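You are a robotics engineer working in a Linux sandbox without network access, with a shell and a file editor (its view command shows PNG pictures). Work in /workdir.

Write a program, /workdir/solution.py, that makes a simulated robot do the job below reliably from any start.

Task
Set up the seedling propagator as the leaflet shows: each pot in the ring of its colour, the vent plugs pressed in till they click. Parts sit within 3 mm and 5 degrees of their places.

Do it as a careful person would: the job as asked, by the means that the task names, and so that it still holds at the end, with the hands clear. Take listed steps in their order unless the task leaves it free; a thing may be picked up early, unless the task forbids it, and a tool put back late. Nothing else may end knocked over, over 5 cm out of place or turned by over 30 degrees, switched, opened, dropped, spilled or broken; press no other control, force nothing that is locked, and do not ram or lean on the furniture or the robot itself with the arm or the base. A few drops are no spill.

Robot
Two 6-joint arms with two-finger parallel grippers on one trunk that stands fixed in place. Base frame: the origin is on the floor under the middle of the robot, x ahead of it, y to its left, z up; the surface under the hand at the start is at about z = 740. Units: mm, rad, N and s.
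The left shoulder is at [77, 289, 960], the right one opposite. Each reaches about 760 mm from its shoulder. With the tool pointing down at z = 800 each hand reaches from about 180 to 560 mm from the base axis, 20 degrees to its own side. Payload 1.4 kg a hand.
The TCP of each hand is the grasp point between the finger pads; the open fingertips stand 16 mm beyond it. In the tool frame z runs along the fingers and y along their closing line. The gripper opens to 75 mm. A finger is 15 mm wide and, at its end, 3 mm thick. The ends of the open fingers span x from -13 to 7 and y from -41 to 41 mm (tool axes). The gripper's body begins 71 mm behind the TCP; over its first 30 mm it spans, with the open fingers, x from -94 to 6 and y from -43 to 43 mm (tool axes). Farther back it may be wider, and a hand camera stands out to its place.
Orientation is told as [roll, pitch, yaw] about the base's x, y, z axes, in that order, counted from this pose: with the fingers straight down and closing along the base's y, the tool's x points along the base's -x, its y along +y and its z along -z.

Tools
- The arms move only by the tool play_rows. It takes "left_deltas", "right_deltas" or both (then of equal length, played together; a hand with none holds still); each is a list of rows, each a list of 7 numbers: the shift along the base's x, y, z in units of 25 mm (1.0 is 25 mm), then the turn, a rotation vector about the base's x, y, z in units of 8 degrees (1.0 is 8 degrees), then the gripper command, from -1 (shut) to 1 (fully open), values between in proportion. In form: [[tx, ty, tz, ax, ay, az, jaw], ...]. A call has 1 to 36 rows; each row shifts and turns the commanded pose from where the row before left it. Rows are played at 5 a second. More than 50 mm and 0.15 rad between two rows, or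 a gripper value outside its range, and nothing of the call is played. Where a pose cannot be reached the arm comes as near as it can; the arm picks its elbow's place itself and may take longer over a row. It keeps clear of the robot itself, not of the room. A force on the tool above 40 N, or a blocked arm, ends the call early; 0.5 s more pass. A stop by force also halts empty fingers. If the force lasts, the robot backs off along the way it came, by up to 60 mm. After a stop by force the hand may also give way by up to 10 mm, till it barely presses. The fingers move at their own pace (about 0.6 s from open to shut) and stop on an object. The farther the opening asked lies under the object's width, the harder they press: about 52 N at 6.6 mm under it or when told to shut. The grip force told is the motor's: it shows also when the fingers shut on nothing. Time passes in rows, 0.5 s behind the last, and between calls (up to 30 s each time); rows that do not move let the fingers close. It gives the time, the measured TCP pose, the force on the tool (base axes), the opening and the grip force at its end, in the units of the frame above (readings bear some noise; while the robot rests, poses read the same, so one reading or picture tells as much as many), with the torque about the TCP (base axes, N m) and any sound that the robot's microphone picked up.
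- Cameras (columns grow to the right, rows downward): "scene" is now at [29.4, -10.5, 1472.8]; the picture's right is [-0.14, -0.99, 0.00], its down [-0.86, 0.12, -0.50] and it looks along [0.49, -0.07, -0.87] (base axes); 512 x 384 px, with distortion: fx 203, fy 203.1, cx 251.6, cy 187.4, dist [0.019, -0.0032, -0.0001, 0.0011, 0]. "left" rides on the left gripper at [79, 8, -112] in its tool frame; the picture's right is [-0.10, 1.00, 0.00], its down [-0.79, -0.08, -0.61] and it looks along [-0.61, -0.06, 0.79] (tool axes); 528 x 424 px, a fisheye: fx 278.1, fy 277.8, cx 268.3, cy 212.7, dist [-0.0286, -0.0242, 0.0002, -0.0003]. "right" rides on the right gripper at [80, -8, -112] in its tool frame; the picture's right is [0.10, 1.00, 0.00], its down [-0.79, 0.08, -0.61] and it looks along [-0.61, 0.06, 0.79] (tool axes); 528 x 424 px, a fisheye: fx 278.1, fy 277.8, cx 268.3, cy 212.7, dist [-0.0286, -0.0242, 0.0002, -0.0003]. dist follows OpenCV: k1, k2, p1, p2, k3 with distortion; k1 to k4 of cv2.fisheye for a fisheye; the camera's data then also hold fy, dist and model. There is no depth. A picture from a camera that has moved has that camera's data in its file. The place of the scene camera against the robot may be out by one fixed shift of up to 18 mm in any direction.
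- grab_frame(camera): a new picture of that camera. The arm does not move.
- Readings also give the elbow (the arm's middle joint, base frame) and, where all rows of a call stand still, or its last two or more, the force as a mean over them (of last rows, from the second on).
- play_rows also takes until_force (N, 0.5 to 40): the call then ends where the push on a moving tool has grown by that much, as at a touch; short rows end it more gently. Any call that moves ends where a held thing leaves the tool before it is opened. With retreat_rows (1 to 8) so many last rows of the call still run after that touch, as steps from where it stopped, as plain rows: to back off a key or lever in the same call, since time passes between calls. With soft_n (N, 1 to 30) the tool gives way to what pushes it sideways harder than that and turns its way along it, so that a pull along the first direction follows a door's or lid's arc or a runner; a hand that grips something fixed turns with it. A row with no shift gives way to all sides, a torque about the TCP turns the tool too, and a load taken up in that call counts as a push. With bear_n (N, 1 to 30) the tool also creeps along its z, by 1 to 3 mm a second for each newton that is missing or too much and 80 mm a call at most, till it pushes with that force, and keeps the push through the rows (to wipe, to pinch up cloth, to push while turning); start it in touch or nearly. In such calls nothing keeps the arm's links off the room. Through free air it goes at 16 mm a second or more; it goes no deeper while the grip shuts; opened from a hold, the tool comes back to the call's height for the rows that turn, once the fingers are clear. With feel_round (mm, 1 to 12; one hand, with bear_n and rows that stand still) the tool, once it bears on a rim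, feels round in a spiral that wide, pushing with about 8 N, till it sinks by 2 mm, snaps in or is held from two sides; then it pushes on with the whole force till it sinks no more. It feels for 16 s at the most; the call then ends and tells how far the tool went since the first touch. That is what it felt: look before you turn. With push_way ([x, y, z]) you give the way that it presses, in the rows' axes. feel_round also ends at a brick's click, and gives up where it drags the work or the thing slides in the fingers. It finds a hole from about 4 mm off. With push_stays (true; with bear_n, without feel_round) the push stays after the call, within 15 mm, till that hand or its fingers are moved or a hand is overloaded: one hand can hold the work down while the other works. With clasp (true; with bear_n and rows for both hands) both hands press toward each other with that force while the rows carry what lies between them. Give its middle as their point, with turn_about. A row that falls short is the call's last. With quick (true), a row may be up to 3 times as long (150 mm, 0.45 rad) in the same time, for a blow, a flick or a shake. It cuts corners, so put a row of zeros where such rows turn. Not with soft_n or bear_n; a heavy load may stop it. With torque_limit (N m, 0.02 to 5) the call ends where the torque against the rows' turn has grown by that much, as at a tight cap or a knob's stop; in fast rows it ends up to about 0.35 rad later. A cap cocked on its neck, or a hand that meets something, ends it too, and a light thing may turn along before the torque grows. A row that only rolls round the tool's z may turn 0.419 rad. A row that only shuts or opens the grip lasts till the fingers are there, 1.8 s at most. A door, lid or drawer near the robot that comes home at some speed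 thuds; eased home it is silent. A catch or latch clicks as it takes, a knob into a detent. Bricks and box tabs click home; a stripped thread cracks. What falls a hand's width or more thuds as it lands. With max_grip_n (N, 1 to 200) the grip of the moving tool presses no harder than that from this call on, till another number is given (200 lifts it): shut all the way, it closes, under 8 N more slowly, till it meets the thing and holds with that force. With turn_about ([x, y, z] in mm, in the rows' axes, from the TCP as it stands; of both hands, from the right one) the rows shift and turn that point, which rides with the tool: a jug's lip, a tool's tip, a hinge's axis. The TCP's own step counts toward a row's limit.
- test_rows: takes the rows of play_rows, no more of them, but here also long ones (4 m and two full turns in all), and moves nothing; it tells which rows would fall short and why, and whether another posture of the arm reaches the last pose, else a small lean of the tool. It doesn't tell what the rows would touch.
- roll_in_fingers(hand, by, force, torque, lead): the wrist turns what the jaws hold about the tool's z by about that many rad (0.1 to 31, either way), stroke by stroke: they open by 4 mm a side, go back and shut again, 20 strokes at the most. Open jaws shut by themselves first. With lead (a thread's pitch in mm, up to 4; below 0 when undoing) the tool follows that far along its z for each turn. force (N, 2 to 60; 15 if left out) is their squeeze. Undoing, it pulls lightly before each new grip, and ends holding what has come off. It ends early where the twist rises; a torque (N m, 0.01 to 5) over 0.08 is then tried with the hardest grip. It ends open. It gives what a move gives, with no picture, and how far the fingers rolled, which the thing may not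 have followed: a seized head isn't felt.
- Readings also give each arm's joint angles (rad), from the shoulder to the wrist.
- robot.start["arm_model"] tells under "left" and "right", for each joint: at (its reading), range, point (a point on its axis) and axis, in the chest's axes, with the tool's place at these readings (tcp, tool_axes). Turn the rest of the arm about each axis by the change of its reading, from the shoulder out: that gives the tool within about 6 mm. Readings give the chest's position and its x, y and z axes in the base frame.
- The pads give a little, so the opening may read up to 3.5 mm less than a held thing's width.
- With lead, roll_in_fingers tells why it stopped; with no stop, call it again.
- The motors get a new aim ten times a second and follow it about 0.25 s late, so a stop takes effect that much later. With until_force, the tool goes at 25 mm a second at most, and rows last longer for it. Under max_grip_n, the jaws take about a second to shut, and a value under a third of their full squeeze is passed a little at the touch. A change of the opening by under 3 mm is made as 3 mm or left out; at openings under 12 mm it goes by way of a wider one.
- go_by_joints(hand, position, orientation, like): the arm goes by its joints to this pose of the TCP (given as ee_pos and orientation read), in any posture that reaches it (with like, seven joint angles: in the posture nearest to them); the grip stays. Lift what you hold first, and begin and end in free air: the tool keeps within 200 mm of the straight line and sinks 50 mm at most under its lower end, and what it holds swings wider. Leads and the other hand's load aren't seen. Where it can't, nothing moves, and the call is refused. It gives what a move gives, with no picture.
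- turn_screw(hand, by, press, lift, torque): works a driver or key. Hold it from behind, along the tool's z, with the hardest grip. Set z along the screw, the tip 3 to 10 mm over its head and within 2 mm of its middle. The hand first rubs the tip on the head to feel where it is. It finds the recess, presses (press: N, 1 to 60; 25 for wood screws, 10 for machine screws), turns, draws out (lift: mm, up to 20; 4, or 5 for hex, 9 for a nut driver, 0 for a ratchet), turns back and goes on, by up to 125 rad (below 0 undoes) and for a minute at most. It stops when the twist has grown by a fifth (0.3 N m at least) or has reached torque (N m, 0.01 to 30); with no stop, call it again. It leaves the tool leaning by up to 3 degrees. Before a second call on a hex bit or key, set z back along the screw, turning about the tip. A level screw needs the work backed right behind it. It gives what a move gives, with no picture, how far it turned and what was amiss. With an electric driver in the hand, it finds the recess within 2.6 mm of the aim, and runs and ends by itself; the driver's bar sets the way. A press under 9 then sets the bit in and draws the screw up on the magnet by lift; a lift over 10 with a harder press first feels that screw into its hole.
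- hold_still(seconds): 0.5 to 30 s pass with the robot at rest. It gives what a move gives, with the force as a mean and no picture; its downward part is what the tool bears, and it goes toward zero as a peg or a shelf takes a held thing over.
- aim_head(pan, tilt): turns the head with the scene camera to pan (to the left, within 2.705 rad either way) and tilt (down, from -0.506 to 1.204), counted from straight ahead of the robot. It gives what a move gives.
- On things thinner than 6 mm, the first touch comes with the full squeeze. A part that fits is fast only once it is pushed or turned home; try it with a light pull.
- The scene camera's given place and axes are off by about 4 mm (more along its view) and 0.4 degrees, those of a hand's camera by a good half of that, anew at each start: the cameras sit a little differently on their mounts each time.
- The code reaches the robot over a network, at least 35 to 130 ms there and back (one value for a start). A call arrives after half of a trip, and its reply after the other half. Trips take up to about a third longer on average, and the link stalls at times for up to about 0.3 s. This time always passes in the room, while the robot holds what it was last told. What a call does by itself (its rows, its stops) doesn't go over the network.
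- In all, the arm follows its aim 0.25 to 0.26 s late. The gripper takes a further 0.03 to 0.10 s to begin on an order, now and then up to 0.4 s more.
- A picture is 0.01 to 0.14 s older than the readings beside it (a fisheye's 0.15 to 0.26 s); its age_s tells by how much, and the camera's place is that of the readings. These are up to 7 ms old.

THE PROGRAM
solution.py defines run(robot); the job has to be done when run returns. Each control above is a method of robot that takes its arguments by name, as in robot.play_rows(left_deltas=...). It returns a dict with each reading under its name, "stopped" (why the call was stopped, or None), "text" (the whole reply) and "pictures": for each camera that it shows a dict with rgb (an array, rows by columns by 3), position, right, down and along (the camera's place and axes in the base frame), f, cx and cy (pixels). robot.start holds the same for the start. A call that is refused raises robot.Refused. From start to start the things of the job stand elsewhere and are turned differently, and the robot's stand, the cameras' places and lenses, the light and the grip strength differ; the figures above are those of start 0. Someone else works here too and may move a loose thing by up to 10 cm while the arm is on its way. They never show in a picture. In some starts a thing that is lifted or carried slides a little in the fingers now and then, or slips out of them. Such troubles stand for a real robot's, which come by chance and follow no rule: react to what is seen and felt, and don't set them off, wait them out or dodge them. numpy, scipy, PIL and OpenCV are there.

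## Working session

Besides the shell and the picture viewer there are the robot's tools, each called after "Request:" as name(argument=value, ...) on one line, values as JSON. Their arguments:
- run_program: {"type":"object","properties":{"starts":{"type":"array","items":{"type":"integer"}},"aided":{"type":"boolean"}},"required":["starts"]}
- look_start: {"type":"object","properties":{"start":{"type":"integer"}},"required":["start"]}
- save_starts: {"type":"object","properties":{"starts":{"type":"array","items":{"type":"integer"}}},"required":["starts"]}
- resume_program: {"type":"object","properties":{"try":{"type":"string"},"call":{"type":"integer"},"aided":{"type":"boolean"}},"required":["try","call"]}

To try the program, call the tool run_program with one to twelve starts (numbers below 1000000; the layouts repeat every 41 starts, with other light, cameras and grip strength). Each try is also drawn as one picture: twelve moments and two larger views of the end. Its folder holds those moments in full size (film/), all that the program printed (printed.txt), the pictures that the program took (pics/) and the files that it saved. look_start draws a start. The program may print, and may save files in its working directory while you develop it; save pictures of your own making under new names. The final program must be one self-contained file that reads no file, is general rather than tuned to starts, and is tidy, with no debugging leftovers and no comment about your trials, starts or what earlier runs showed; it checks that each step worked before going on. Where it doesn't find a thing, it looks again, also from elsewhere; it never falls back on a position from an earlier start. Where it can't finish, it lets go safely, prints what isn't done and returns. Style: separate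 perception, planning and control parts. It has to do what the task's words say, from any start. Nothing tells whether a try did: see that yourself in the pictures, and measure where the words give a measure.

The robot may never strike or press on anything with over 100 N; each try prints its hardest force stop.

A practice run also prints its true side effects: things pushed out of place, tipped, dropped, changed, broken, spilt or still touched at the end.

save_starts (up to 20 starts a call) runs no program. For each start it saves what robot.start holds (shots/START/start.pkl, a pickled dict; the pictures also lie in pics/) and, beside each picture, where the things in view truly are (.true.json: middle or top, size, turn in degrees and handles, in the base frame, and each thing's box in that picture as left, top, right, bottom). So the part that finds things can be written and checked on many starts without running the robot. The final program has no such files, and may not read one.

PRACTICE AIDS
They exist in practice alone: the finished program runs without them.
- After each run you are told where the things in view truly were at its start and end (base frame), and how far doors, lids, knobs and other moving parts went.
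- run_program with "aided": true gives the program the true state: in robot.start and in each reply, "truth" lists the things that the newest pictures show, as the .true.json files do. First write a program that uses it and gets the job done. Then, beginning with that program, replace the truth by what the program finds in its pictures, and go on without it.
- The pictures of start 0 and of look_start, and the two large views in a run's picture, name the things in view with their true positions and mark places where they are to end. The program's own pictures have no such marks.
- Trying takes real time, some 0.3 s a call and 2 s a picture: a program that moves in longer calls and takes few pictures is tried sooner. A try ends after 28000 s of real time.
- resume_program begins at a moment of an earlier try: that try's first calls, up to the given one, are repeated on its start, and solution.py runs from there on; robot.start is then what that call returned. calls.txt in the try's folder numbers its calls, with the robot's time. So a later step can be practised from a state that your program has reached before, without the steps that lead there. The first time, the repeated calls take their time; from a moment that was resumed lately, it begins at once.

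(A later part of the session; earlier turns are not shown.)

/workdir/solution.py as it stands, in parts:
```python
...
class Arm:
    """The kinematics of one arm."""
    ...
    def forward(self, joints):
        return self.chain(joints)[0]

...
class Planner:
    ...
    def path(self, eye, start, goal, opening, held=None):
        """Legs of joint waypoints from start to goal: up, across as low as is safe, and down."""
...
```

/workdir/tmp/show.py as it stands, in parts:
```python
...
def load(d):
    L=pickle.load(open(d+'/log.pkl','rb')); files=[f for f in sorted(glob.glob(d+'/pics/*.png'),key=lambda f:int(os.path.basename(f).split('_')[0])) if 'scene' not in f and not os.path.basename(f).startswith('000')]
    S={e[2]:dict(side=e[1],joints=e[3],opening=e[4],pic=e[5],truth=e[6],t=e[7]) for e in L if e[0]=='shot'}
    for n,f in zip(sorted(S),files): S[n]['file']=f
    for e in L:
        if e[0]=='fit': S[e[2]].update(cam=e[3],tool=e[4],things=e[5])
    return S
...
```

```bash
cd /workdir; export OMP_NUM_THREADS=1 OPENBLAS_NUM_THREADS=1; cat > tmp/q.py <<'EOF'
import pickle, numpy as np, sys, glob, re
import os; os.chdir('/tmp'); sys.path.insert(0,'/workdir')
import solution as S
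np.set_printoptions(precision=1, suppress=True, linewidth=200)
for d in sorted(glob.glob('/workdir/runs/043*'))[1:]:
    log = pickle.load(open(d+'/log.pkl','rb')); td=None
    for l in open(d+'/dbg.txt'):
        if ' down ' in l: td=float(l.split()[0])
        if 'centred' in l:
            tc=float(l.split()[0]); P=[e for e in log if e[0]=='play' and td-0.06<=e[-1]<=tc+0.06]
            if len(P)<4: print(l.strip()[:60],'steps',len(P)-1); continue
            print(l.strip()); arm=S.Arm(P[0][1]); p0=arm.forward(P[0][3])@[0,0,45,1]
            for e in P: print('    pos',(arm.forward(e[3])@[0,0,45,1]-p0)[:3],'dq',(e[3]-P[0][3])*1000,'lag',(e[2][-1]-e[3])*1000,'mid',e[4][1:4]*1000,'F',e[5])
EOF
python tmp/q.py | cut -c1-190 | head -90
```

```text
314.4 centred [-0.  -0.1  0.2][ 0.2  0.1 -0. ] [1.1 0.8 0. ] -0.81
    pos [0. 0. 0.] dq [0. 0. 0. 0. 0. 0.] lag [ -0.8  -9.1  16.3 -20.2   0.1   0.1] mid [-9.1 -0.9 -4.9] F [0.9 0.7 0.3]
    pos [-1.1  0.6  0.2] dq [ 0.  0. -4. 10. -3.  1.] lag [ -3.9  -9.1 -10.8   0.9  -9.8   5.4] mid [-9.1 -0.9 -4.9] F [-0.8 -0.8 -0.7]
    pos [2.  1.2 2.9] dq [  0.   0. -13.  12.  -5.   1.] lag [ -4.7  -9.1  -2.6  -7.  -10.3   5.4] mid [-9.1 -1.6 -5. ] F [-0.5 -0.3 -0.6]
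    pos [-0.   0.1  0.5] dq [-2.  0. -2.  3. -5.  1.] lag [ -3.5  -9.1   5.6  -4.5 -12.3   0.6] mid [-9.1  1.2 -5. ] F [ 0.7 -0.2  0.1]
    pos [-0.4  1.1  0.6] dq [ 0.  0. -4.  7. -5.  1.] lag [ -3.   -9.1  -9.9   6.  -12.7   6.9] mid [-9.1 -0.3 -2.4] F [-0.4 -0.2 -1.1]
379.5 centred [-2.3  0.1 -1.7][0.1 0.  0. ] [0.9 1.1 0. ] -1.08
    pos [0. 0. 0.] dq [0. 0. 0. 0. 0. 0.] lag [  4.6  23.5 -17.4   6.7  -0.1   6.9] mid [-1.7 -3.8 -1. ] F [-2.8 -2.3  1.3]
    pos [4.2 1.4 2.4] dq [  0.   2. -12.  -3.   0.   0.] lag [-0.6 -3.7 -3.5 -5.1 -8.9 -1.8] mid [-1.7 -3.8 -1. ] F [ 0.7  0.5 -0.2]
    pos [ 1.3 -0.7  0.8] dq [-2.  0. -3.  0.  0. -1.] lag [ 1.   0.3  3.2  7.4 -9.6 -1.1] mid [-1.7 -0.5 -0.3] F [ 1.  -0.1  1.1]
    pos [3.9 1.8 1.4] dq [ 0.  2. -8. -7. -2.  0.] lag [ 4.3 -3.7 -5.8  0.2 -8.1  7.1] mid [-1.7 -2.2  0.4] F [-0.9 -0.9  0.4]
    pos [ 1.9 -0.6  0.9] dq [-3.  0. -3. -2. -2. -1.] lag [ 1.8  0.3  3.3 12.4 -3.4 -1.4] mid [-1.7 -0.4  2.7] F [-0.2  0.   1. ]
    pos [0.1 0.5 1. ] dq [ 0.  2. -8.  7. -2.  0.] lag [ 4.6 -3.7 -5.7  1.9  2.2  7.5] mid [-1.7 -2.2  4.2] F [-2.3 -1.5 -1.3]
    pos [3.8 0.1 2.8] dq [ -2.   2. -14.   2.   0.  -1.] lag [ 1.1 -1.7  5.6 -5.1 -5.1 -1.2] mid [-1.7 -0.4  0.9] F [-0.8 -0.3  0.8]
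440.3 centred [ 0.5  0.6 -2. ][ 0.1  0.  -0. ] [-0.  -0.8  0. ] 0.73
    pos [0. 0. 0.] dq [0. 0. 0. 0. 0. 0.] lag [-3.3 -7.8 13.7 -8.5 -0.7 -3.1] mid [-9.8 -2.1  0.8] F [0.7 1.3 1.1]
    pos [-2.3 -0.3  0.9] dq [  0.  17. -35.  42.   0.   0.] lag [ -3.1  10.  -11.8  11.1  -8.8  -2.4] mid [-9.8 -2.1  0.8] F [-1.3 -0.6 -0.3]
    pos [-2.3 -0.3  3.1] dq [ -2.  17. -44.  54.  -4.   0.] lag [-1.7 -9.5 -2.4 -0.5 -6.  -2.9] mid [-9.5 -2.8  2.5] F [ 0.9  0.  -0.8]
    pos [-2.1  0.3  1.3] dq [  0.  16. -35.  42.  -2.   2.] lag [ 1.5 -8.5  8.  -4.1  2.5  4.1] mid [-9.5  0.6 -1.1] F [ 0.9 -0.4 -0.5]
    pos [-3.4 -0.9  1.4] dq [ -2.  16. -35.  47.  -2.   0.] lag [-2.  -9.5  9.7  2.3 -7.8 -2.1] mid [-9.5  0.4  0.1] F [ 0.8  0.1 -0.3]
504.1 centred [ 0.2  0.1 -0.6][ 0.5 -0.9 -0. ] [ 0.  -1.1  0. ] -0.15
    pos [0. 0. 0.] dq [0. 0. 0. 0. 0. 0.] lag [  2.9  15.5 -14.6  16.7   3.6  -0.4] mid [-10.6   0.8  -8.6] F [-1.  -0.6  0.9]
    pos [-1.7 -2.3 -0.2] dq [ -2.   0. -17.  39.   1.  -7.] lag [ -1.7 -10.6 -15.3  11.5   5.3   0.5] mid [-10.6   0.8  -8.6] F [ 0.3  0.  -0.2]
    pos [-2.2 -1.3  0.4] dq [ -2.   0. -26.  55.  -4.  -6.] lag [ -2.7 -10.6 -10.    1.4  -1.3  -2.3] mid [-10.6  -2.4  -2.9] F [-0.5 -0.4 -1.2]
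    pos [ 0.3 -3.2  1.5] dq [ -4.   0. -26.  48.   3. -11.] lag [ -1.9 -10.6  -2.3  -3.7   1.2  -0.3] mid [-10.6  -2.3  -3.6] F [-0.7  0.3 -0.9]
    pos [-2.4 -0.9  0.4] dq [  0.   0. -26.  55.  -2.  -9.] lag [ -0.2 -10.6  -2.3   3.3  -3.2   8.5] mid [-10.6  -2.3  -1.3] F [ 0.   0.1 -1.2]
    pos [-1.7 -2.9  0.4] dq [ -4.   0. -26.  55.  -2. -11.] lag [ -3.9 -10.6  -2.3  -8.6  -6.9  -2.2] mid [-10.6  -2.3  -1.8] F [ 0.1  0.2 -0.7]
371.5 centred [-0.1  1.6 -0.5][ 0.1  0.2 -0. ] [-0.5  0.4  0. ] 0.04
    pos [0. 0. 0.] dq [0. 0. 0. 0. 0. 0.] lag [  2.5  -3.3  23.8 -25.3  -2.8   1.4] mid [-3.3  2.6 -5.2] F [1.8 1.5 2.7]
    pos [-1.   0.9  1.2] dq [ 2.  0. -5.  8.  0.  2.] lag [ 3.  -3.3 -4.3 -3.9 -6.9  3.8] mid [-3.3  2.6 -5.2] F [-1.2 -1.1 -0.1]
    pos [-1.1 -0.3  0.2] dq [ 0.  0. -1.  5.  0.  0.] lag [ -0.4  -3.3   8.  -14.7  -8.8   1.5] mid [-3.3  3.  -7.1] F [-0.4  0.5  1. ]
    pos [2.3 2.2 0.7] dq [ 2. -1.  0. -9. -2.  2.] lag [  3.   -2.3 -10.2  -1.4  -8.8   3.9] mid [-3.3  1.8 -7.7] F [ 0.8 -0.1 -0.3]
    pos [-0.2  0.7  0.3] dq [ 0.  0. -1.  1. -3.  2.] lag [-0.4 -4.3 -8.5  4.  -9.  -0.3] mid [-3.3  0.2 -2.8] F [ 0.6  0.2 -0.2]
    pos [-1.2  2.6 -0. ] dq [ 4. -1.  2.  0. -3.  2.] lag [  1.   -2.3 -14.    6.8  -9.4   5.2] mid [-3.3 -0.1 -2.5] F [ 2.   0.6 -0.3]
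    pos [-0.1  0.1  0.5] dq [-1. -1.  0.  1. -3.  0.] lag [ -0.2  -3.3 -12.4   5.8 -11.   -4.1] mid [-3.3 -2.5 -1.2] F [ 2.  -0.4  0.5]
352.0 centred [ 0.3 -0.3 -0.4][ 0.5  0.4 -0. ] [ 1.3 -0.3  0. ] 0.07
    pos [0. 0. 0.] dq [0. 0. 0. 0. 0. 0.] lag [ -1.3  26.6 -25.7  10.9  -2.7  -3.2] mid [-2.4 -8.8  3.2] F [-2.5  1.   1.9]
    pos [0.6 1.8 1.7] dq [-2. -2. -5. 12.  3.  0.] lag [ -0.5  -0.4 -16.5   3.    4.5  -7. ] mid [-2.4 -8.8  3.2] F [-0.3  0.5 -0.8]
    pos [ 1.5 -1.1  1.5] dq [ 0. -2. -2. -2.  2.  0.] lag [-0.2 -2.4  0.4 -1.3 -4.8  2.9] mid [-2.4 -8.7  0.7] F [-0.4 -0.5  1. ]
    pos [0.7 0.8 0.4] dq [-2. -3.  4. -3.  0. -2.] lag [-0.5 -1.4 -5.3 13.3 -3.8 -5.1] mid [-2.4 -8.3  2.3] F [ 0.4 -1.6 -0.2]
406.4 centred [-0.1 -0.5  0.1][-0.1  0.   0. ] [ 0.5 -0.7  0. ] -0.59
    pos [0. 0. 0.] dq [0. 0. 0. 0. 0. 0.] lag [ -3.5  18.2 -10.3   2.7   3.7  -6. ] mid [-1.7 -6.   8.7] F [-1.1  1.9  1.6]
    pos [ 0.9 -1.4  2. ] dq [  0. -14.  12. -12.  -2.  -1.] lag [ -3.5 -21.9   5.6  -6.4  -2.7  -5.6] mid [-1.7 -6.   8.7] F [ 1.4 -0.7 -0.4]
    pos [ 1.  -1.5  0.3] dq [  0. -14.  18. -21.  -2.  -1.] lag [-3.7 -2.2 -0.9  0.6 -3.2 -6.2] mid [-2.2 -4.6  5.1] F [ 1.5 -1.3  0.4]
    pos [ 2.6 -2.5  2.1] dq [ -1. -14.   9. -15.  -2.  -1.] lag [-2.9 -2.2 -9.6  7.3 -3.7 -6.5] mid [-2.2 -6.3  5.7] F [ 0.7 -0.6  0.1]
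    pos [ 2.6 -3.   0.2] dq [  0. -14.  16. -26.  -2.  -1.] lag [-1.7 -2.2  1.1  4.6 -4.4 -2.1] mid [-2.2 -4.4  3.9] F [ 0.8 -1.5  0.7]
    pos [ 2.  -1.9  0.5] dq [ -1. -14.  16. -22.  -2.  -1.] lag [ -2.7  -2.2 -16.   15.3  -4.9  -6.9] mid [-2.2 -5.4  6.6] F [-0.6  0.5  0.1]
470.7 centred [-1.2 -0.7 -2.3][-0.3  0.5 -0. ] [ 0.7 -0.5  0. ] 0.53
    pos [0. 0. 0.] dq [0. 0. 0. 0. 0. 0.] lag [ -3.2  -3.3  21.9 -26.9  -2.7  -4.1] mid [-5.3 -0.6 -4.3] F [0.8 0.4 2.8]
    pos [-1.4 -1.9  0.6] dq [-2.  0. -3. 12. -1.  0.] lag [ -0.7  -5.3 -10.2   0.6  -4.3  -3.1] mid [-5.3 -0.6 -4.3] F [-0.3 -0.6 -1.1]
    pos [0.8 0.3 1.6] dq [-2.  0. -7.  7. -3.  0.] lag [-1.8 -5.3 -6.6 -7.1 -3.1 -3. ] mid [-5.3 -1.2 -4.7] F [-0.9 -1.1 -1.5]
    pos [-1.2 -1.8 -0.1] dq [-2.  0.  0.  7. -1.  0.] lag [-2.8 -5.3  3.3  6.5  0.1 -4.2] mid [-5.3 -0.2 -3.3] F [0.1 0.6 0.6]
    pos [-1.2 -2.9  0.1] dq [-4.  0. -1. 11. -1.  0.] lag [ -1.8  -5.3 -13.4   3.9  -5.2  -4.9] mid [-5.3 -2.  -1.8] F [-1.4 -0.4  0. ]
    pos [ 0.5 -0.5  1.8] dq [-4.  0. -8. 11. -5.  0.] lag [-2.1 -5.3 -7.7 -1.9 -1.8  0.5] mid [-5.3 -3.3 -1.9] F [-0.8 -0.4 -0.5]
    pos [ 1.  -1.2  1.8] dq [-4.  0. -8. 11. -1.  0.] lag [-2.3 -5.3  9.7 -1.9  4.9 -4.4] mid [-5.3 -1.9 -1.9] F [-0.3 -0.2  0.4]
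534.7 centred [-0.3 -1.1 -1.3][-0.2  0.2  0. ] [-0.1 -0.4  0. ] 0.21
    pos [0. 0. 0.] dq [0. 0. 0. 0. 0. 0.] lag [ 4.  10.1 -2.8 -3.2 -3.3  1.2] mid [ 0.1 -1.9 -5.2] F [-1.  -1.5  1.9]
    pos [-0.5 -0.2  0.6] dq [  0.  14. -30.  26.  -2.  -4.] lag [  0.4  22.2 -17.4  11.4  -4.7  -0.2] mid [ 0.1 -1.9 -5.2] F [-1.1 -1.4 -0.9]
    pos [-0.3  0.2  1.7] dq [ -1.  19. -44.  37.  -5.  -4.] lag [ 0.7 -3.7  0.1 -1.  -3.4 -3.3] mid [ 1.3 -4.9 -1. ] F [ 0.3  0.2 -0.4]
    pos [-0.3  0.3  1. ] dq [ -1.  17. -37.  30.  -5.  -4.] lag [ 0.3  3.3  4.6 11.   1.8 -3.3] mid [ 1.3  0.3 -3.4] F [1.2 1.2 1.3]
    pos [-0.6 -0.1  0.9] dq [ -1.  17. -37.  32.  -5.  -4.] lag [-0.1  1.3 -1.2  9.4  1.8 -3.7] mid [ 1.3 -1.2 -0. ] F [-0.3 -0.2 -0.2]
    pos [-0.6 -0.1  0.9] dq [ -1.  17. -37.  32.  -5.  -4.] lag [-0.5  1.3 -1.2 10.7  1.8 -4.1] mid [ 1.3 -1.2  1.4] F [-0.2  0.3  0.1]
    pos [-0.6 -0.1  0.9] dq [ -1.  17. -37.  32.  -5.  -4.] lag [-0.9  1.3 -1.2 12.1  1.8 -4.5] mid [ 1.3 -1.2  2.7] F [0.6 0.4 0.7]
377.6 centred [-0.4  0.5 -1.5][-0.5  0.5  0. ] [ 0.4 -0.3  0. ] 0.43
    pos [0. 0. 0.] dq [0. 0. 0. 0. 0. 0.] lag [-2.  16.9 -7.   6.5  2.9  3.9] mid [-10.5   2.2   1. ] F [-0.7 -1.   3.1]
    pos [-1.4 -3.3  0.8] dq [-5. -2. -2. 16. -2. -2.] lag [-1.  -8.5 -9.3  6.8  4.2 -2.5] mid [-10.5   2.2   1. ] F [-0.5  0.  -0.3]
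    pos [-2.  -1.9  0.9] dq [ 0. -2. -2. 14.  0.  0.] lag [  0.2 -10.5   0.8  -7.5   3.6   6.1] mid [-10.5   0.8   0.9] F [0.1 0.2 0. ]
    pos [-0.5 -2.6  0.9] dq [-4. -2. -2. 12.  0. -2.] lag [ -1.4 -10.5   0.8  -6.3   3.5  -2.2] mid [-10.5   0.8  -0. ] F [-0.5  0.2 -1.3]
432.8 centred [-0.1  0.1 -1.3][-0.1  0.2  0. ] [0.7 0.2 0. ] 0.42
    pos [0. 0. 0.] dq [0. 0. 0. 0. 0. 0.] lag [  1.5  -5.   15.9 -11.7  -4.8   4.5] mid [-10.    3.   -0.2] F [2.  0.8 2.8]
    pos [-2.7 -2.2 -0.2] dq [  0.  15. -28.  42.   0.   0.] lag [ -0.5  10.1 -11.1   8.8  -1.4   2.5] mid [-10.    3.   -0.2] F [-1.8  0.  -1.2]
    pos [-0.4 -0.3  1.4] dq [  0.  14. -33.  40.   0.   0.] lag [-0.5 -8.6 -5.4 -3.7 -1.4  2.5] mid [-9.6  0.6  1. ] F [-1.1  0.1 -0.2]
    pos [-1.5 -1.2  0.5] dq [  0.  14. -29.  39.   0.   0.] lag [-0.5 -9.6  8.9  2.5 -1.4  2.5] mid [-9.6  1.4  1.5] F [ 1.1  0.3 -0.4]
494.3 centred [-0.4  0.4 -1.3][ 0.2 -0.3 -0. ] [ 0.2 -0.2  0. ] 0.4
    pos [0. 0. 0.] dq [0. 0. 0. 0. 0. 0.] lag [-4.  10.1  0.7 -5.  -3.1 -2.7] mid [-14.    3.5  -1.3] F [-1.7 -0.2  1.2]
    pos [ 1.4 -1.3  1. ] dq [-4. -2. -2.  2.  2.  0.] lag [ -1.3 -12.   -7.9  14.3   1.6  -4.3] mid [-14.    3.5  -1.3] F [-0.1  0.1 -1.3]
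    pos [-0.8  0.3  0.9] dq [ 3. -2. -2.  7.  2.  1.] lag [ -2.3 -14.   -6.4  10.3  -3.2   6.3] mid [-14.    2.1   2.6] F [ 0.1 -1.  -0.5]
    pos [-1.4 -0.6  0.9] dq [ 0. -2. -2. 10.  0.  0.] lag [ -5.6 -14.    1.9   7.1  -6.7  -5.5] mid [-14.    1.9   3.3] F [ 0.8 -0.8 -0.8]
    pos [-0.1 -1.4  0.9] dq [-2. -2. -2.  7.  3.  0.] lag [ -4.  -14.    1.9  -2.9   1.1  -5. ] mid [-14.    1.9   2.4] F [-0.4  0.9 -0.6]
565.1 centred [-0.3 -0.2 -1.2][-0.2  0.3  0. ] [ 0.2 -0.4  0. ] 0.16
    pos [0. 0. 0.] dq [0. 0. 0. 0. 0. 0.] lag [ -5.7  -1.2  13.1 -17.5  -3.5  -5.4] mid [-10.2   2.7  -2.2] F [0.7 0.4 3.9]
    pos [-2.  -1.9  0.2] dq [-2.  0. -2. 12.  1.  0.] lag [ -5.1 -10.2  -8.4  -0.6   1.1  -6.1] mid [-10.2   2.7  -2.2] F [-0.4  0.  -1.1]
    pos [1.7 0.5 0.9] dq [ 0.  0. -4.  0.  1.  0.] lag [ -4.8 -10.2  -7.4  -2.8   1.7  -0.9] mid [-10.2   1.5  -4. ] F [ 0.2  0.3 -1.6]
    pos [ 0.8 -0.7  1. ] dq [-2.  0. -5.  6.  1.  0.] lag [ -5.  -10.2  -7.3   6.7   1.8  -6.7] mid [-10.2   1.1  -1.1] F [-0.6 -0.3 -0.1]
759.8 centred [-0.5  0.  -0.9][ 0.1  0.1 -0. ] [1.  0.1 0. ] steps 2
874.4 centred [-0.2  0.2 -0.1][ 0.1 -0.3  0. ] [1.4 1.  0. ] -0.97
    pos [0. 0. 0.] dq [0. 0. 0. 0. 0. 0.] lag [  4.   -9.8  26.6 -26.    4.5   7.9] mid [ -9.8  10.  -13. ] F [1.4 0.3 2.8]
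    pos [0.8 1.4 5.5] dq [  2.  -2. -18.  18.   0.   0.] lag [  4.4  -7.8  16.2 -22.8   5.7  10. ] mid [ -9.8  10.  -13. ] F [-2.1 -1.  -0.8]
    pos [1.9 0.6 4. ] dq [  0.  -2. -11.   7.   0.   0.] lag [  6.6  -9.8  34.9 -33.2   5.9   4.7] mid [ -9.8  15.7 -19.3] F [ 2.9  0.5 -0.5]
    pos [-0.7  0.9 -0.5] dq [ 2.  0.  2. -1.  0.  0.] lag [  5.7 -11.8  26.2 -28.3   7.2  10.9] mid [ -9.8  20.2 -22.5] F [2.9 0.2 1.5]
```

```bash
cd /workdir; ls; ls src tmp | head -120; wc -l src/*.py; grep -n "def centre" -A22 src/e_control.py
```

```text
build.py
pics
runs
shots
solution.py
src
start0
tmp
src:
a_geometry.py
b_models.py
c_percep.py
d_plan.py
e_control.py

tmp:
G.json
G2.json
R
armerr.py
armerr2.py
asheld.py
band.py
base.py
bcmp.py
bench.py
bias.py
bias2.py
c_percep_old.py
corner.py
cover.py
creep.py
dbg.py
deck_lie.py
dettest.py
dev.py
dimfit.py
domebias2.py
drift.py
e.py
ed.py
exp1.py
exp2.py
exp3.py
exp_hand.py
exp_osc.py
exp_rack.py
exp_see.py
exp_skew.py
exp_top.py
f0.txt
f0_prev.txt
f1.txt
f1_prev.txt
f_old.txt
fake.py
fake_lie.py
fake_lie2.py
fake_top.py
fakeall.out
fakeall.sh
final.py
fing.py
finger.pkl
fingerfit.py
geo.py
geomfit.py
geomfit2.py
hist.py
jcheck.py
kin.py
kinds_dev.py
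kp.py
lagfit.py
late.py
layouts.pkl
links.py
m.png
m1.png
m2.png
m3.png
mont.py
o.py
o1.txt
o2.txt
osc.py
peck.py
pecks.py
plantest.py
plays.py
plot.py
plot2.py
potbias.py
potbias2.py
potstat.py
pottray.py
pottray2.py
pts.py
puts.pkl
puts.py
q.py
r0.txt
r1.txt
rackbias.py
rackbias2.py
rackfit.py
rackoff.py
rackp.py
rackviews.pkl
rb3.py
recon.py
refit.py
refit2.py
rep.py
replan.py
s1.pkl
s2.pkl
sagtest.py
seatedtest.py
selfcol.py
selfhit.py
show.py
slips.py
smoke.py
src_016
src_018
src_023
src_030
   195 src/a_geometry.py
   298 src/b_models.py
   711 src/c_percep.py
   431 src/d_plan.py
   665 src/e_control.py
  2300 total
474:    def centre(self, hand, seat):
475-        """Eases the held part, which stands in its seat, to the middle of its place, just clear of the floor.
476-
477-        If it seems to be above the floor, it is farther along the line of sight than it seems.
478-        """
479-        height = -seat.miss(hand.held)[2]
480-        offset = seat.slack() - 0.6 * np.clip(height, -1.5, 1.5) * hand.eye.bearing(seat)
481-        if height < 3 and length(seat.miss(hand.held)[:2] + offset[:2]) > 0.9:
482-            hand.settle(hand.held, lambda: raised(seat.miss(hand.held) + np.r_[offset, 0, 0, 0], height + 1), 0.55)
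483-            DBG.note("centred", seat.miss(hand.held) + np.r_[offset, 0, 0, 0], offset, height)  # dbg
484-
485-    def let_go(self, hand, seat):
486-        """Opens the fingers, draws them up and looks at how the part stands."""
487-        thing, grip = hand.held, hand.move.grip
488-        hand.relax()
489-        pose = thing.world if seat.parent else thing.rest.below(thing.world)
490-        self.scene.attach(thing, seat.parent, thing.spread(1, 1, 1, 1), pose)
491-        hand.move = None
492-        hand.set_jaw(grip.opening(RELEASE_GAP), max_grip_n=200)
493-        hand.rise(grip.depth + 14)
494-        convincing = self.look(hand)[thing].convincing
495-        if seat.parent and not (convincing and seat.fault(thing) < seat.tolerance):
496-            self.scene.try_seat(thing, hand.shot, seat)
```

```bash
cd /workdir; sed -n 1,330p src/e_control.py
```

```text
# ======================================================================================================================
# Control
# ======================================================================================================================

# Poses of the left hand (mirrored for the right) high above the table: x, y, z, tilt and yaw in degrees.
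PARK = (230, 430, 1000, 0, 0)
SURVEYS = [[(430, 400, 970, 10, 0), (500, 250, 970, 15, 0), (400, 160, 970, 10, -10), (230, 120, 980, 0, -10), PARK],
           [(320, 540, 950, 0, 40), (500, 470, 950, 30, 0), (540, 330, 950, 30, -25), (500, 90, 950, 25, -10),
            (330, 60, 940, 5, -55), (290, 270, 950, -10, 0), PARK]]
# What a miss counts for (in mm) for each mm or rad along and about x, y and z.
MISS_WEIGHTS = np.array([1, 1, 0.4, 20, 20, 70])
# Where a part is tried in turn when it catches on a rim: mm along and across the line of sight.
PECKS = [(0, 0), (0, 0), (-1.5, 0), (1.5, 0), (0, 1.3), (0, -1.3), (-2.8, 0), (2.8, 0)]
# The soft arm creeps away from the camera as a part touches, so small and large parts are aimed this much short.
CREEP, LARGE_CREEP = 0.8, 1.3
MAX_ROUNDS, MAX_ATTEMPTS = 100, 16


class Mishap(Exception):
    """A move went wrong, and the job goes on from how things stand now."""


class Unfinished(Exception):
    """A step of the job cannot be done."""


def raised(step, height):
    return step + np.r_[height * UP, 0, 0, 0]


class Hand:
    """Moves one arm and its gripper.

    Friction lets each joint rest anywhere in a band around its command. The band's middle drifts and is learnt.
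    """
    BAND = np.array([0.0025, 0.019, 0.008, 0.006, 0.005, 0.004])
    STRIDE = 3.5

    def __init__(self, robot, side, belief):
        self.robot, self.side, self.arm = robot, side, Arm(side)
        tool = self.arm.forward(self._read_joints(robot.start))
        self.eye = Eye(self.arm, inverse(tool) @ camera_pose(robot.start["pictures"][side]), belief)
        self.jaw, self.parked, self.clicked, self.shot = WIDEST, False, False, None
        self.move, self.width = None, 0.0
        self._read(robot.start)
        self.command, self.middle = self.joints, np.zeros(6)

    @property
    def tool(self):
        return self.eye.tool.world

    @property
    def held(self):
        return self.move.thing if self.move else None

    def _read_joints(self, reply):
        """The third of the seven readings belongs to no joint of these arms."""
        return np.delete(reply[self.side + "_joint angles"], 2)

    def _read(self, reply):
        self.joints = self._read_joints(reply)
        self.opening, self.force = reply[self.side + "_opening"], np.array(reply[self.side + "_contact_force"])
        if self.held and self.held.kind.snaps and any(word in str(reply.get("heard")) for word in ("snap", "click")):
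            self.clicked = True
        self.eye.posture.read(self.joints)

    def play(self, commands, rests=1, **options):
        """Plays commands for the joints, one a row."""
        rows, last = [], self.arm.forward(self.command)
        for pose in map(self.arm.forward, commands):
            step = step_between(last, pose)
            parts = int(max(length(step[:3]) / 48, length(step[3:]) / 0.14)) + 1
            rows, last = rows + [[*step[:3] / 25 / parts, *step[3:] / (8 * DEG) / parts]] * parts, pose
        rows = [[*map(float, row), 2 * self.jaw / WIDEST - 1] for row in rows + [[0] * 6] * rests]
        self.parked = False
        for first in range(0, len(rows), 36):
            reply = self.robot.play_rows(**{self.side + "_deltas": rows[first:first + 36]}, **options)
            self._read(reply)
            DBG.played(self, commands, reply)  # dbg
            if reply["stopped"] or "out of reach" in reply["text"]:
                self.restart()
                reason = (reply["stopped"] or "out of reach").split(": ")[-1].split(";")[0]
                raise Mishap(f"the {self.side} arm was stopped ({reason})")
        self.command = commands[-1] if len(commands) else self.command

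    def restart(self):
        """Makes the pose in which the arm stands its commanded one."""
        reply = self.robot.hold_still(seconds=1.0)
        self._read(reply)
        self.command, self.middle = self.joints, np.zeros(6)
        with contextlib.suppress(self.robot.Refused):
            self._read(self.robot.go_by_joints(hand=self.side, position=reply[self.side + "_ee_pos"],
                                               orientation=reply[self.side + "_orientation"],
                                               like=reply[self.side + "_joint angles"]))

    def follow(self, waypoints, learn=True, rests=1):
        """Takes the joints through waypoints, with the command of each moving joint at the leading end of its band."""
        commands, last, ways = [], self.joints, np.zeros(6)
        for joints in waypoints:
            moving = np.abs(joints - last) > 0.0004
            ways, last = np.where(moving, np.sign(joints - last), ways), np.where(moving, joints, last)
            command = last + self._bounded(self.middle, last) + ways * self.BAND
            commands.append(np.clip(command, *self.arm.LIMITS.T + [[0.005], [-0.005]]))
        self.play(commands, rests + 3 * int(min(self.joints[2], last[2]) < EASY_ELBOW + 0.15))
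        lag = self.command - self.joints
        if np.abs(lag).max() > 0.15:
            DBG.note("RESTART", lag.round(3).tolist())  # dbg
            self.restart()
        elif learn:
            friction = np.where(ways, ways * self.BAND, np.clip(lag - self.middle, -self.BAND, self.BAND))
            self.middle = self._bounded(self.middle + 0.4 * (lag - friction - self.middle), self.joints)
        if self.held and self.opening < self.width - 3.5:
            raise Mishap(f"the {self.held.kind.name} slipped")

    @staticmethod
    def _bounded(middle, joints):
        """A nearly stretched arm falls shorter of its command than a bent one."""
        bound = 0.04 + 0.06 * ramp(joints[2], 0.8, 0.65)
        return np.clip(middle, -bound, bound)

    def relax(self):
        """Stops pushing on whatever the hand touches."""
        self.follow([self.joints])

    def travel(self, legs):
        """Follows legs of waypoints, each with a gentle start and end."""
        waypoints = [self.joints]
        for leg in (leg for leg in legs if np.abs(leg[-1] - leg[0]).max() > 0.002):
            poses = [self.arm.forward(joints) for joints in leg]
            steps = np.array([step_between(*pair) for pair in zip(poses, poses[1:])])
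            swings = np.abs(np.diff(leg, axis=0)).max(1)
            needs = [length(steps[:, :3]) / 28, length(steps[:, 3:]) / 0.085, swings / 0.05]
            times = np.r_[0, np.cumsum(np.max(needs, 0) + 1e-6)]
            marks = times[-1] * (1 - np.cos(np.linspace(0, np.pi, int(times[-1]) + 5)[1:])) / 2
            waypoints += list(np.array([np.interp(marks, times, column) for column in leg.T]).T)
        self.follow(waypoints, rests=2)

    def go_high(self, x, y, z, tilt, yaw):
        """Goes straight to a pose high above the table, given as for the left hand."""
        axes = about_z(self.arm.sign * yaw * DEG) @ about_y(-tilt * DEG) @ FINGERS_DOWN
        self.travel([np.linspace(self.joints, self.arm.inverse(make_pose([x, self.arm.sign * y, z], axes)), 20)])

    def _change(self, frame, step, spare_shoulder):
        """The change of the joints for a small step of a frame that rides with the tool."""
        weights = np.array([1, 1, 1, 25, 25, 60])
        slopes = self.arm.jacobian(self.joints + self.eye.posture.offsets, frame.world[:3, 3]) * weights[:, None]
        slopes[:, 1] *= not spare_shoulder
        return np.linalg.solve(slopes.T @ slopes + 4 * np.eye(6), slopes.T @ (step * weights))

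    def steer(self, frame, step, spare_shoulder=False, learn=True, elbow=0.46):
        """Shifts a frame that rides with the tool, and turns the tool about it.

        The shoulder's joint sticks and then jumps, so small steps are left to the others, at the cost of a slight lean.
        """
        pivot = make_pose(frame.world[:3, 3])

        def way(count):
            tools = [nudged(pivot, step * k / count) @ inverse(pivot) @ self.tool for k in range(1, count + 1)]
            return self.arm.within(self.eye.joints_for(np.array(tools)), elbow)

        if length(step[:3]) > 9 and not spare_shoulder or length(step[3:]) > 0.06:
            rows = max(length(step[:3]) / 11, length(step[3:]) / 0.04, np.abs(way(1) - self.joints).max() / 0.035)
            waypoints = way(int(rows) + 2)
        else:
            change = self._change(frame, step, spare_shoulder or abs(self._change(frame, step, False)[1]) < 0.014)
            rows = int(np.abs(change).max() / 0.035) + 2
            waypoints = self.arm.within(np.linspace(self.joints, self.joints + change, rows + 1)[1:])
        self.follow(waypoints, learn)

    def settle(self, frame, miss, tolerance):
        """Steers a frame that rides with the tool until its miss, as the readings give it, is within the tolerance."""
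        for attempt in range(6):
            if length(miss() * MISS_WEIGHTS) < tolerance * (1 + 0.15 * attempt):
                break
            self.steer(frame, miss())

    def lower(self, frame, miss, floor, gate=0.0, stray=np.inf):
        """Lowers a frame in short steps till it is this high above where it has no miss; tells if the way was free.

        A frame that has caught lags, bears force or strays aside. Well past a gate it is pushed on against rubbing.
        """
        aim = -miss()[2]
        while aim > floor:
            if length(miss()[:2]) > stray:
                return False
            aim = max(aim - self.STRIDE, floor)
            self.steer(frame, raised(miss(), aim), learn=False)
            lag = -miss()[2] - aim
            DBG.note("   lower", aim, miss(), self.force)  # dbg
            if lag > 8 or lag > 2.5 and self.force[2] > (6 if aim + lag < gate - 3 else 3):
                return False
        return True

    def press(self, frame):
        """Pushes straight down, harder and harder, till something clicks. Each joint leads by its share of the load."""
        start, lead = self.command, self.arm.jacobian(self.joints, frame.world[:3, 3])[2] / -self.arm.STIFFNESS
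        force = 0
        while not self.clicked and force < 27:
            force += 3
            self.play([start + lead * (force - 1.5), start + lead * force])
        DBG.note("pressed", force, self.force, self.clicked)  # dbg
        self.play([start + lead * force * k / 3 for k in (2, 1, 0)])
        return self.clicked

    def rise(self, height):
        if height > 3:
            self.steer(self.eye.tool, raised(np.zeros(6), height), elbow=min(EASY_ELBOW, self.joints[2]))

    def set_jaw(self, opening, **options):
        self.jaw = float(opening)
        self.play([], rests=2, **options)

    def shoot(self):
        reply = self.robot.grab_frame(camera=self.side)
        DBG.shot(self, reply)  # dbg
        self.shot = Shot(self.eye, reply["pictures"][self.side], self.opening, self.held)
        return self.shot

    def park(self):
        if not self.parked:
            self.rise(920 - self.tool[2, 3])
            self.go_high(*PARK)
            self.parked = True


class Workplace:
    """Both hands and what they see: looking, searching, taking and putting."""

    def __init__(self, robot, parts):
        self.robot, self.scene, self.planner, self.aim = robot, Scene(parts), None, None
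        self.hands = {hand.eye: hand for hand in (Hand(robot, side, self.scene.belief) for side in ("left", "right"))}

    # Moving about

    def park(self, but=None):
        for hand in self.hands.values():
            if hand is not but:
                hand.park()

    def go_over(self, hand, tool, height=0.0, opening=None):
        """Takes a hand to some height over a pose, with the other one out of the way. An empty hand keeps high."""
        self.aim, tool = (hand.eye, tool), shifted(tool, height * UP)
        self.park(but=hand)
        if opening:
            hand.rise(SAFE_HEIGHT - hand.tool[2, 3])
            hand.jaw = float(opening)
        goal = hand.arm.within(hand.eye.joints_for(tool), EASY_ELBOW)
        hand.travel(self.planner.path(hand.eye, hand.joints, goal, opening or hand.opening, hand.held))
        if length(step_between(hand.tool, tool) * [1, 1, 1, 150, 150, 150]) > 40:
            raise Mishap(f"the {hand.side} hand did not get there")

    # Looking

    def begin(self):
        """Finds the leaflets with the head's camera and the parts with those of the hands."""
        self.park()
        self.robot.aim_head(pan=0.0, tilt=0.85)
        leaflets = find_leaflets(self.robot.grab_frame(camera="scene")["pictures"]["scene"])
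        self.survey()
        self.planner = Planner(self.scene, list(self.hands), leaflets)

    def survey(self):
        """Looks over the whole table for the lost parts; if one is missing, again from elsewhere and less strictly."""
        shots = []
        for poses, least in zip([*SURVEYS, []], (0.5, 0.35, 0.22)):
            self.park()
            for hand in self.hands.values():
                hand.jaw = WIDEST
                for pose in poses:
                    hand.go_high(*pose)
                    shots.append(hand.shoot())
                    self.scene.calibrate(shots[-1])
                hand.parked = True
            self.scene.survey(shots, least)
            for hand in self.hands.values():
                hand.eye.move_to(hand.joints)
            DBG.scene(self, "survey")  # dbg
            if not self.scene.lost:
                return
        raise Unfinished("not found: " + ", ".join(thing.kind.name for thing in self.scene.lost))

    def look(self, hand, *shifted_things):
        """Takes a picture and updates the scene, allowing for some things having been shifted a little."""
        for thing in shifted_things:
            self.scene.belief.loosen(thing, thing.spread(2.5, yaw=1.5))
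        tracks = self.scene.observe(hand.shoot())
        DBG.tracks(self, hand, tracks)  # dbg
        return tracks

    def look_again(self, hand, *shifted_things):
        """Lets the arm come to rest and takes another picture, allowing for more play in the arm than is usual."""
        hand.play([], rests=4)
        self.scene.belief.loosen(hand.eye.tool, 3 * Eye.PLAY)
        DBG.note("AGAIN")  # dbg
        return self.look(hand, *shifted_things)

    def expect(self, hand, thing, tracks):
        """Makes sure that a picture shows a thing where it was last seen or, if hidden, what it is joined to."""
        def shows():
            own, joined = tracks[thing], [track for other, track in tracks.items() if other.root is thing.root]
            hidden = own.in_view < 0.5 and sum(track.count for track in joined if track.good) > 40
            return own.good or hidden or thing in self.scene.faint and own.count > 20 and own.match > 0.3

        if not shows():
            tracks = self.look_again(hand, thing.root)
        if not shows():
            self.scene.doubted.add(thing)
            raise Mishap(f"the {thing.kind.name} is not where it was")

    def check_load(self, hand, *shifted_things):
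        """Looks at the held part, which may have slid or turned between the pads."""
        self.scene.belief.loosen(hand.held, SLIDING, PAD_MIDDLE)
        tracks = self.look(hand, *shifted_things)
        return self.scene.observe(hand.shot) if self.scene.try_slides(tracks[hand.held], hand.shot) else tracks

    def go_round(self, thing):
        """Takes an empty hand to one good viewpoint of a thing after the other, and yields the hand at each."""
        for eye, tool in self.planner.outlooks(thing, [hand.shot for hand in self.hands.values()]):
            self.go_over(self.hands[eye], tool, opening=WIDEST)
            yield self.hands[eye]

    def look_over(self, thing, seat):
        """Looks from elsewhere at a large part that seems to sit badly, as it hides its base from straight above."""
        hands = self.go_round(seat.parent)
        while seat.fault(thing) > 0.9 * seat.tolerance and (hand := next(hands, None)):
            self.look(hand, thing, seat.parent)
            DBG.note("looked over", seat.miss(thing), "fault", seat.fault(thing))  # dbg
```

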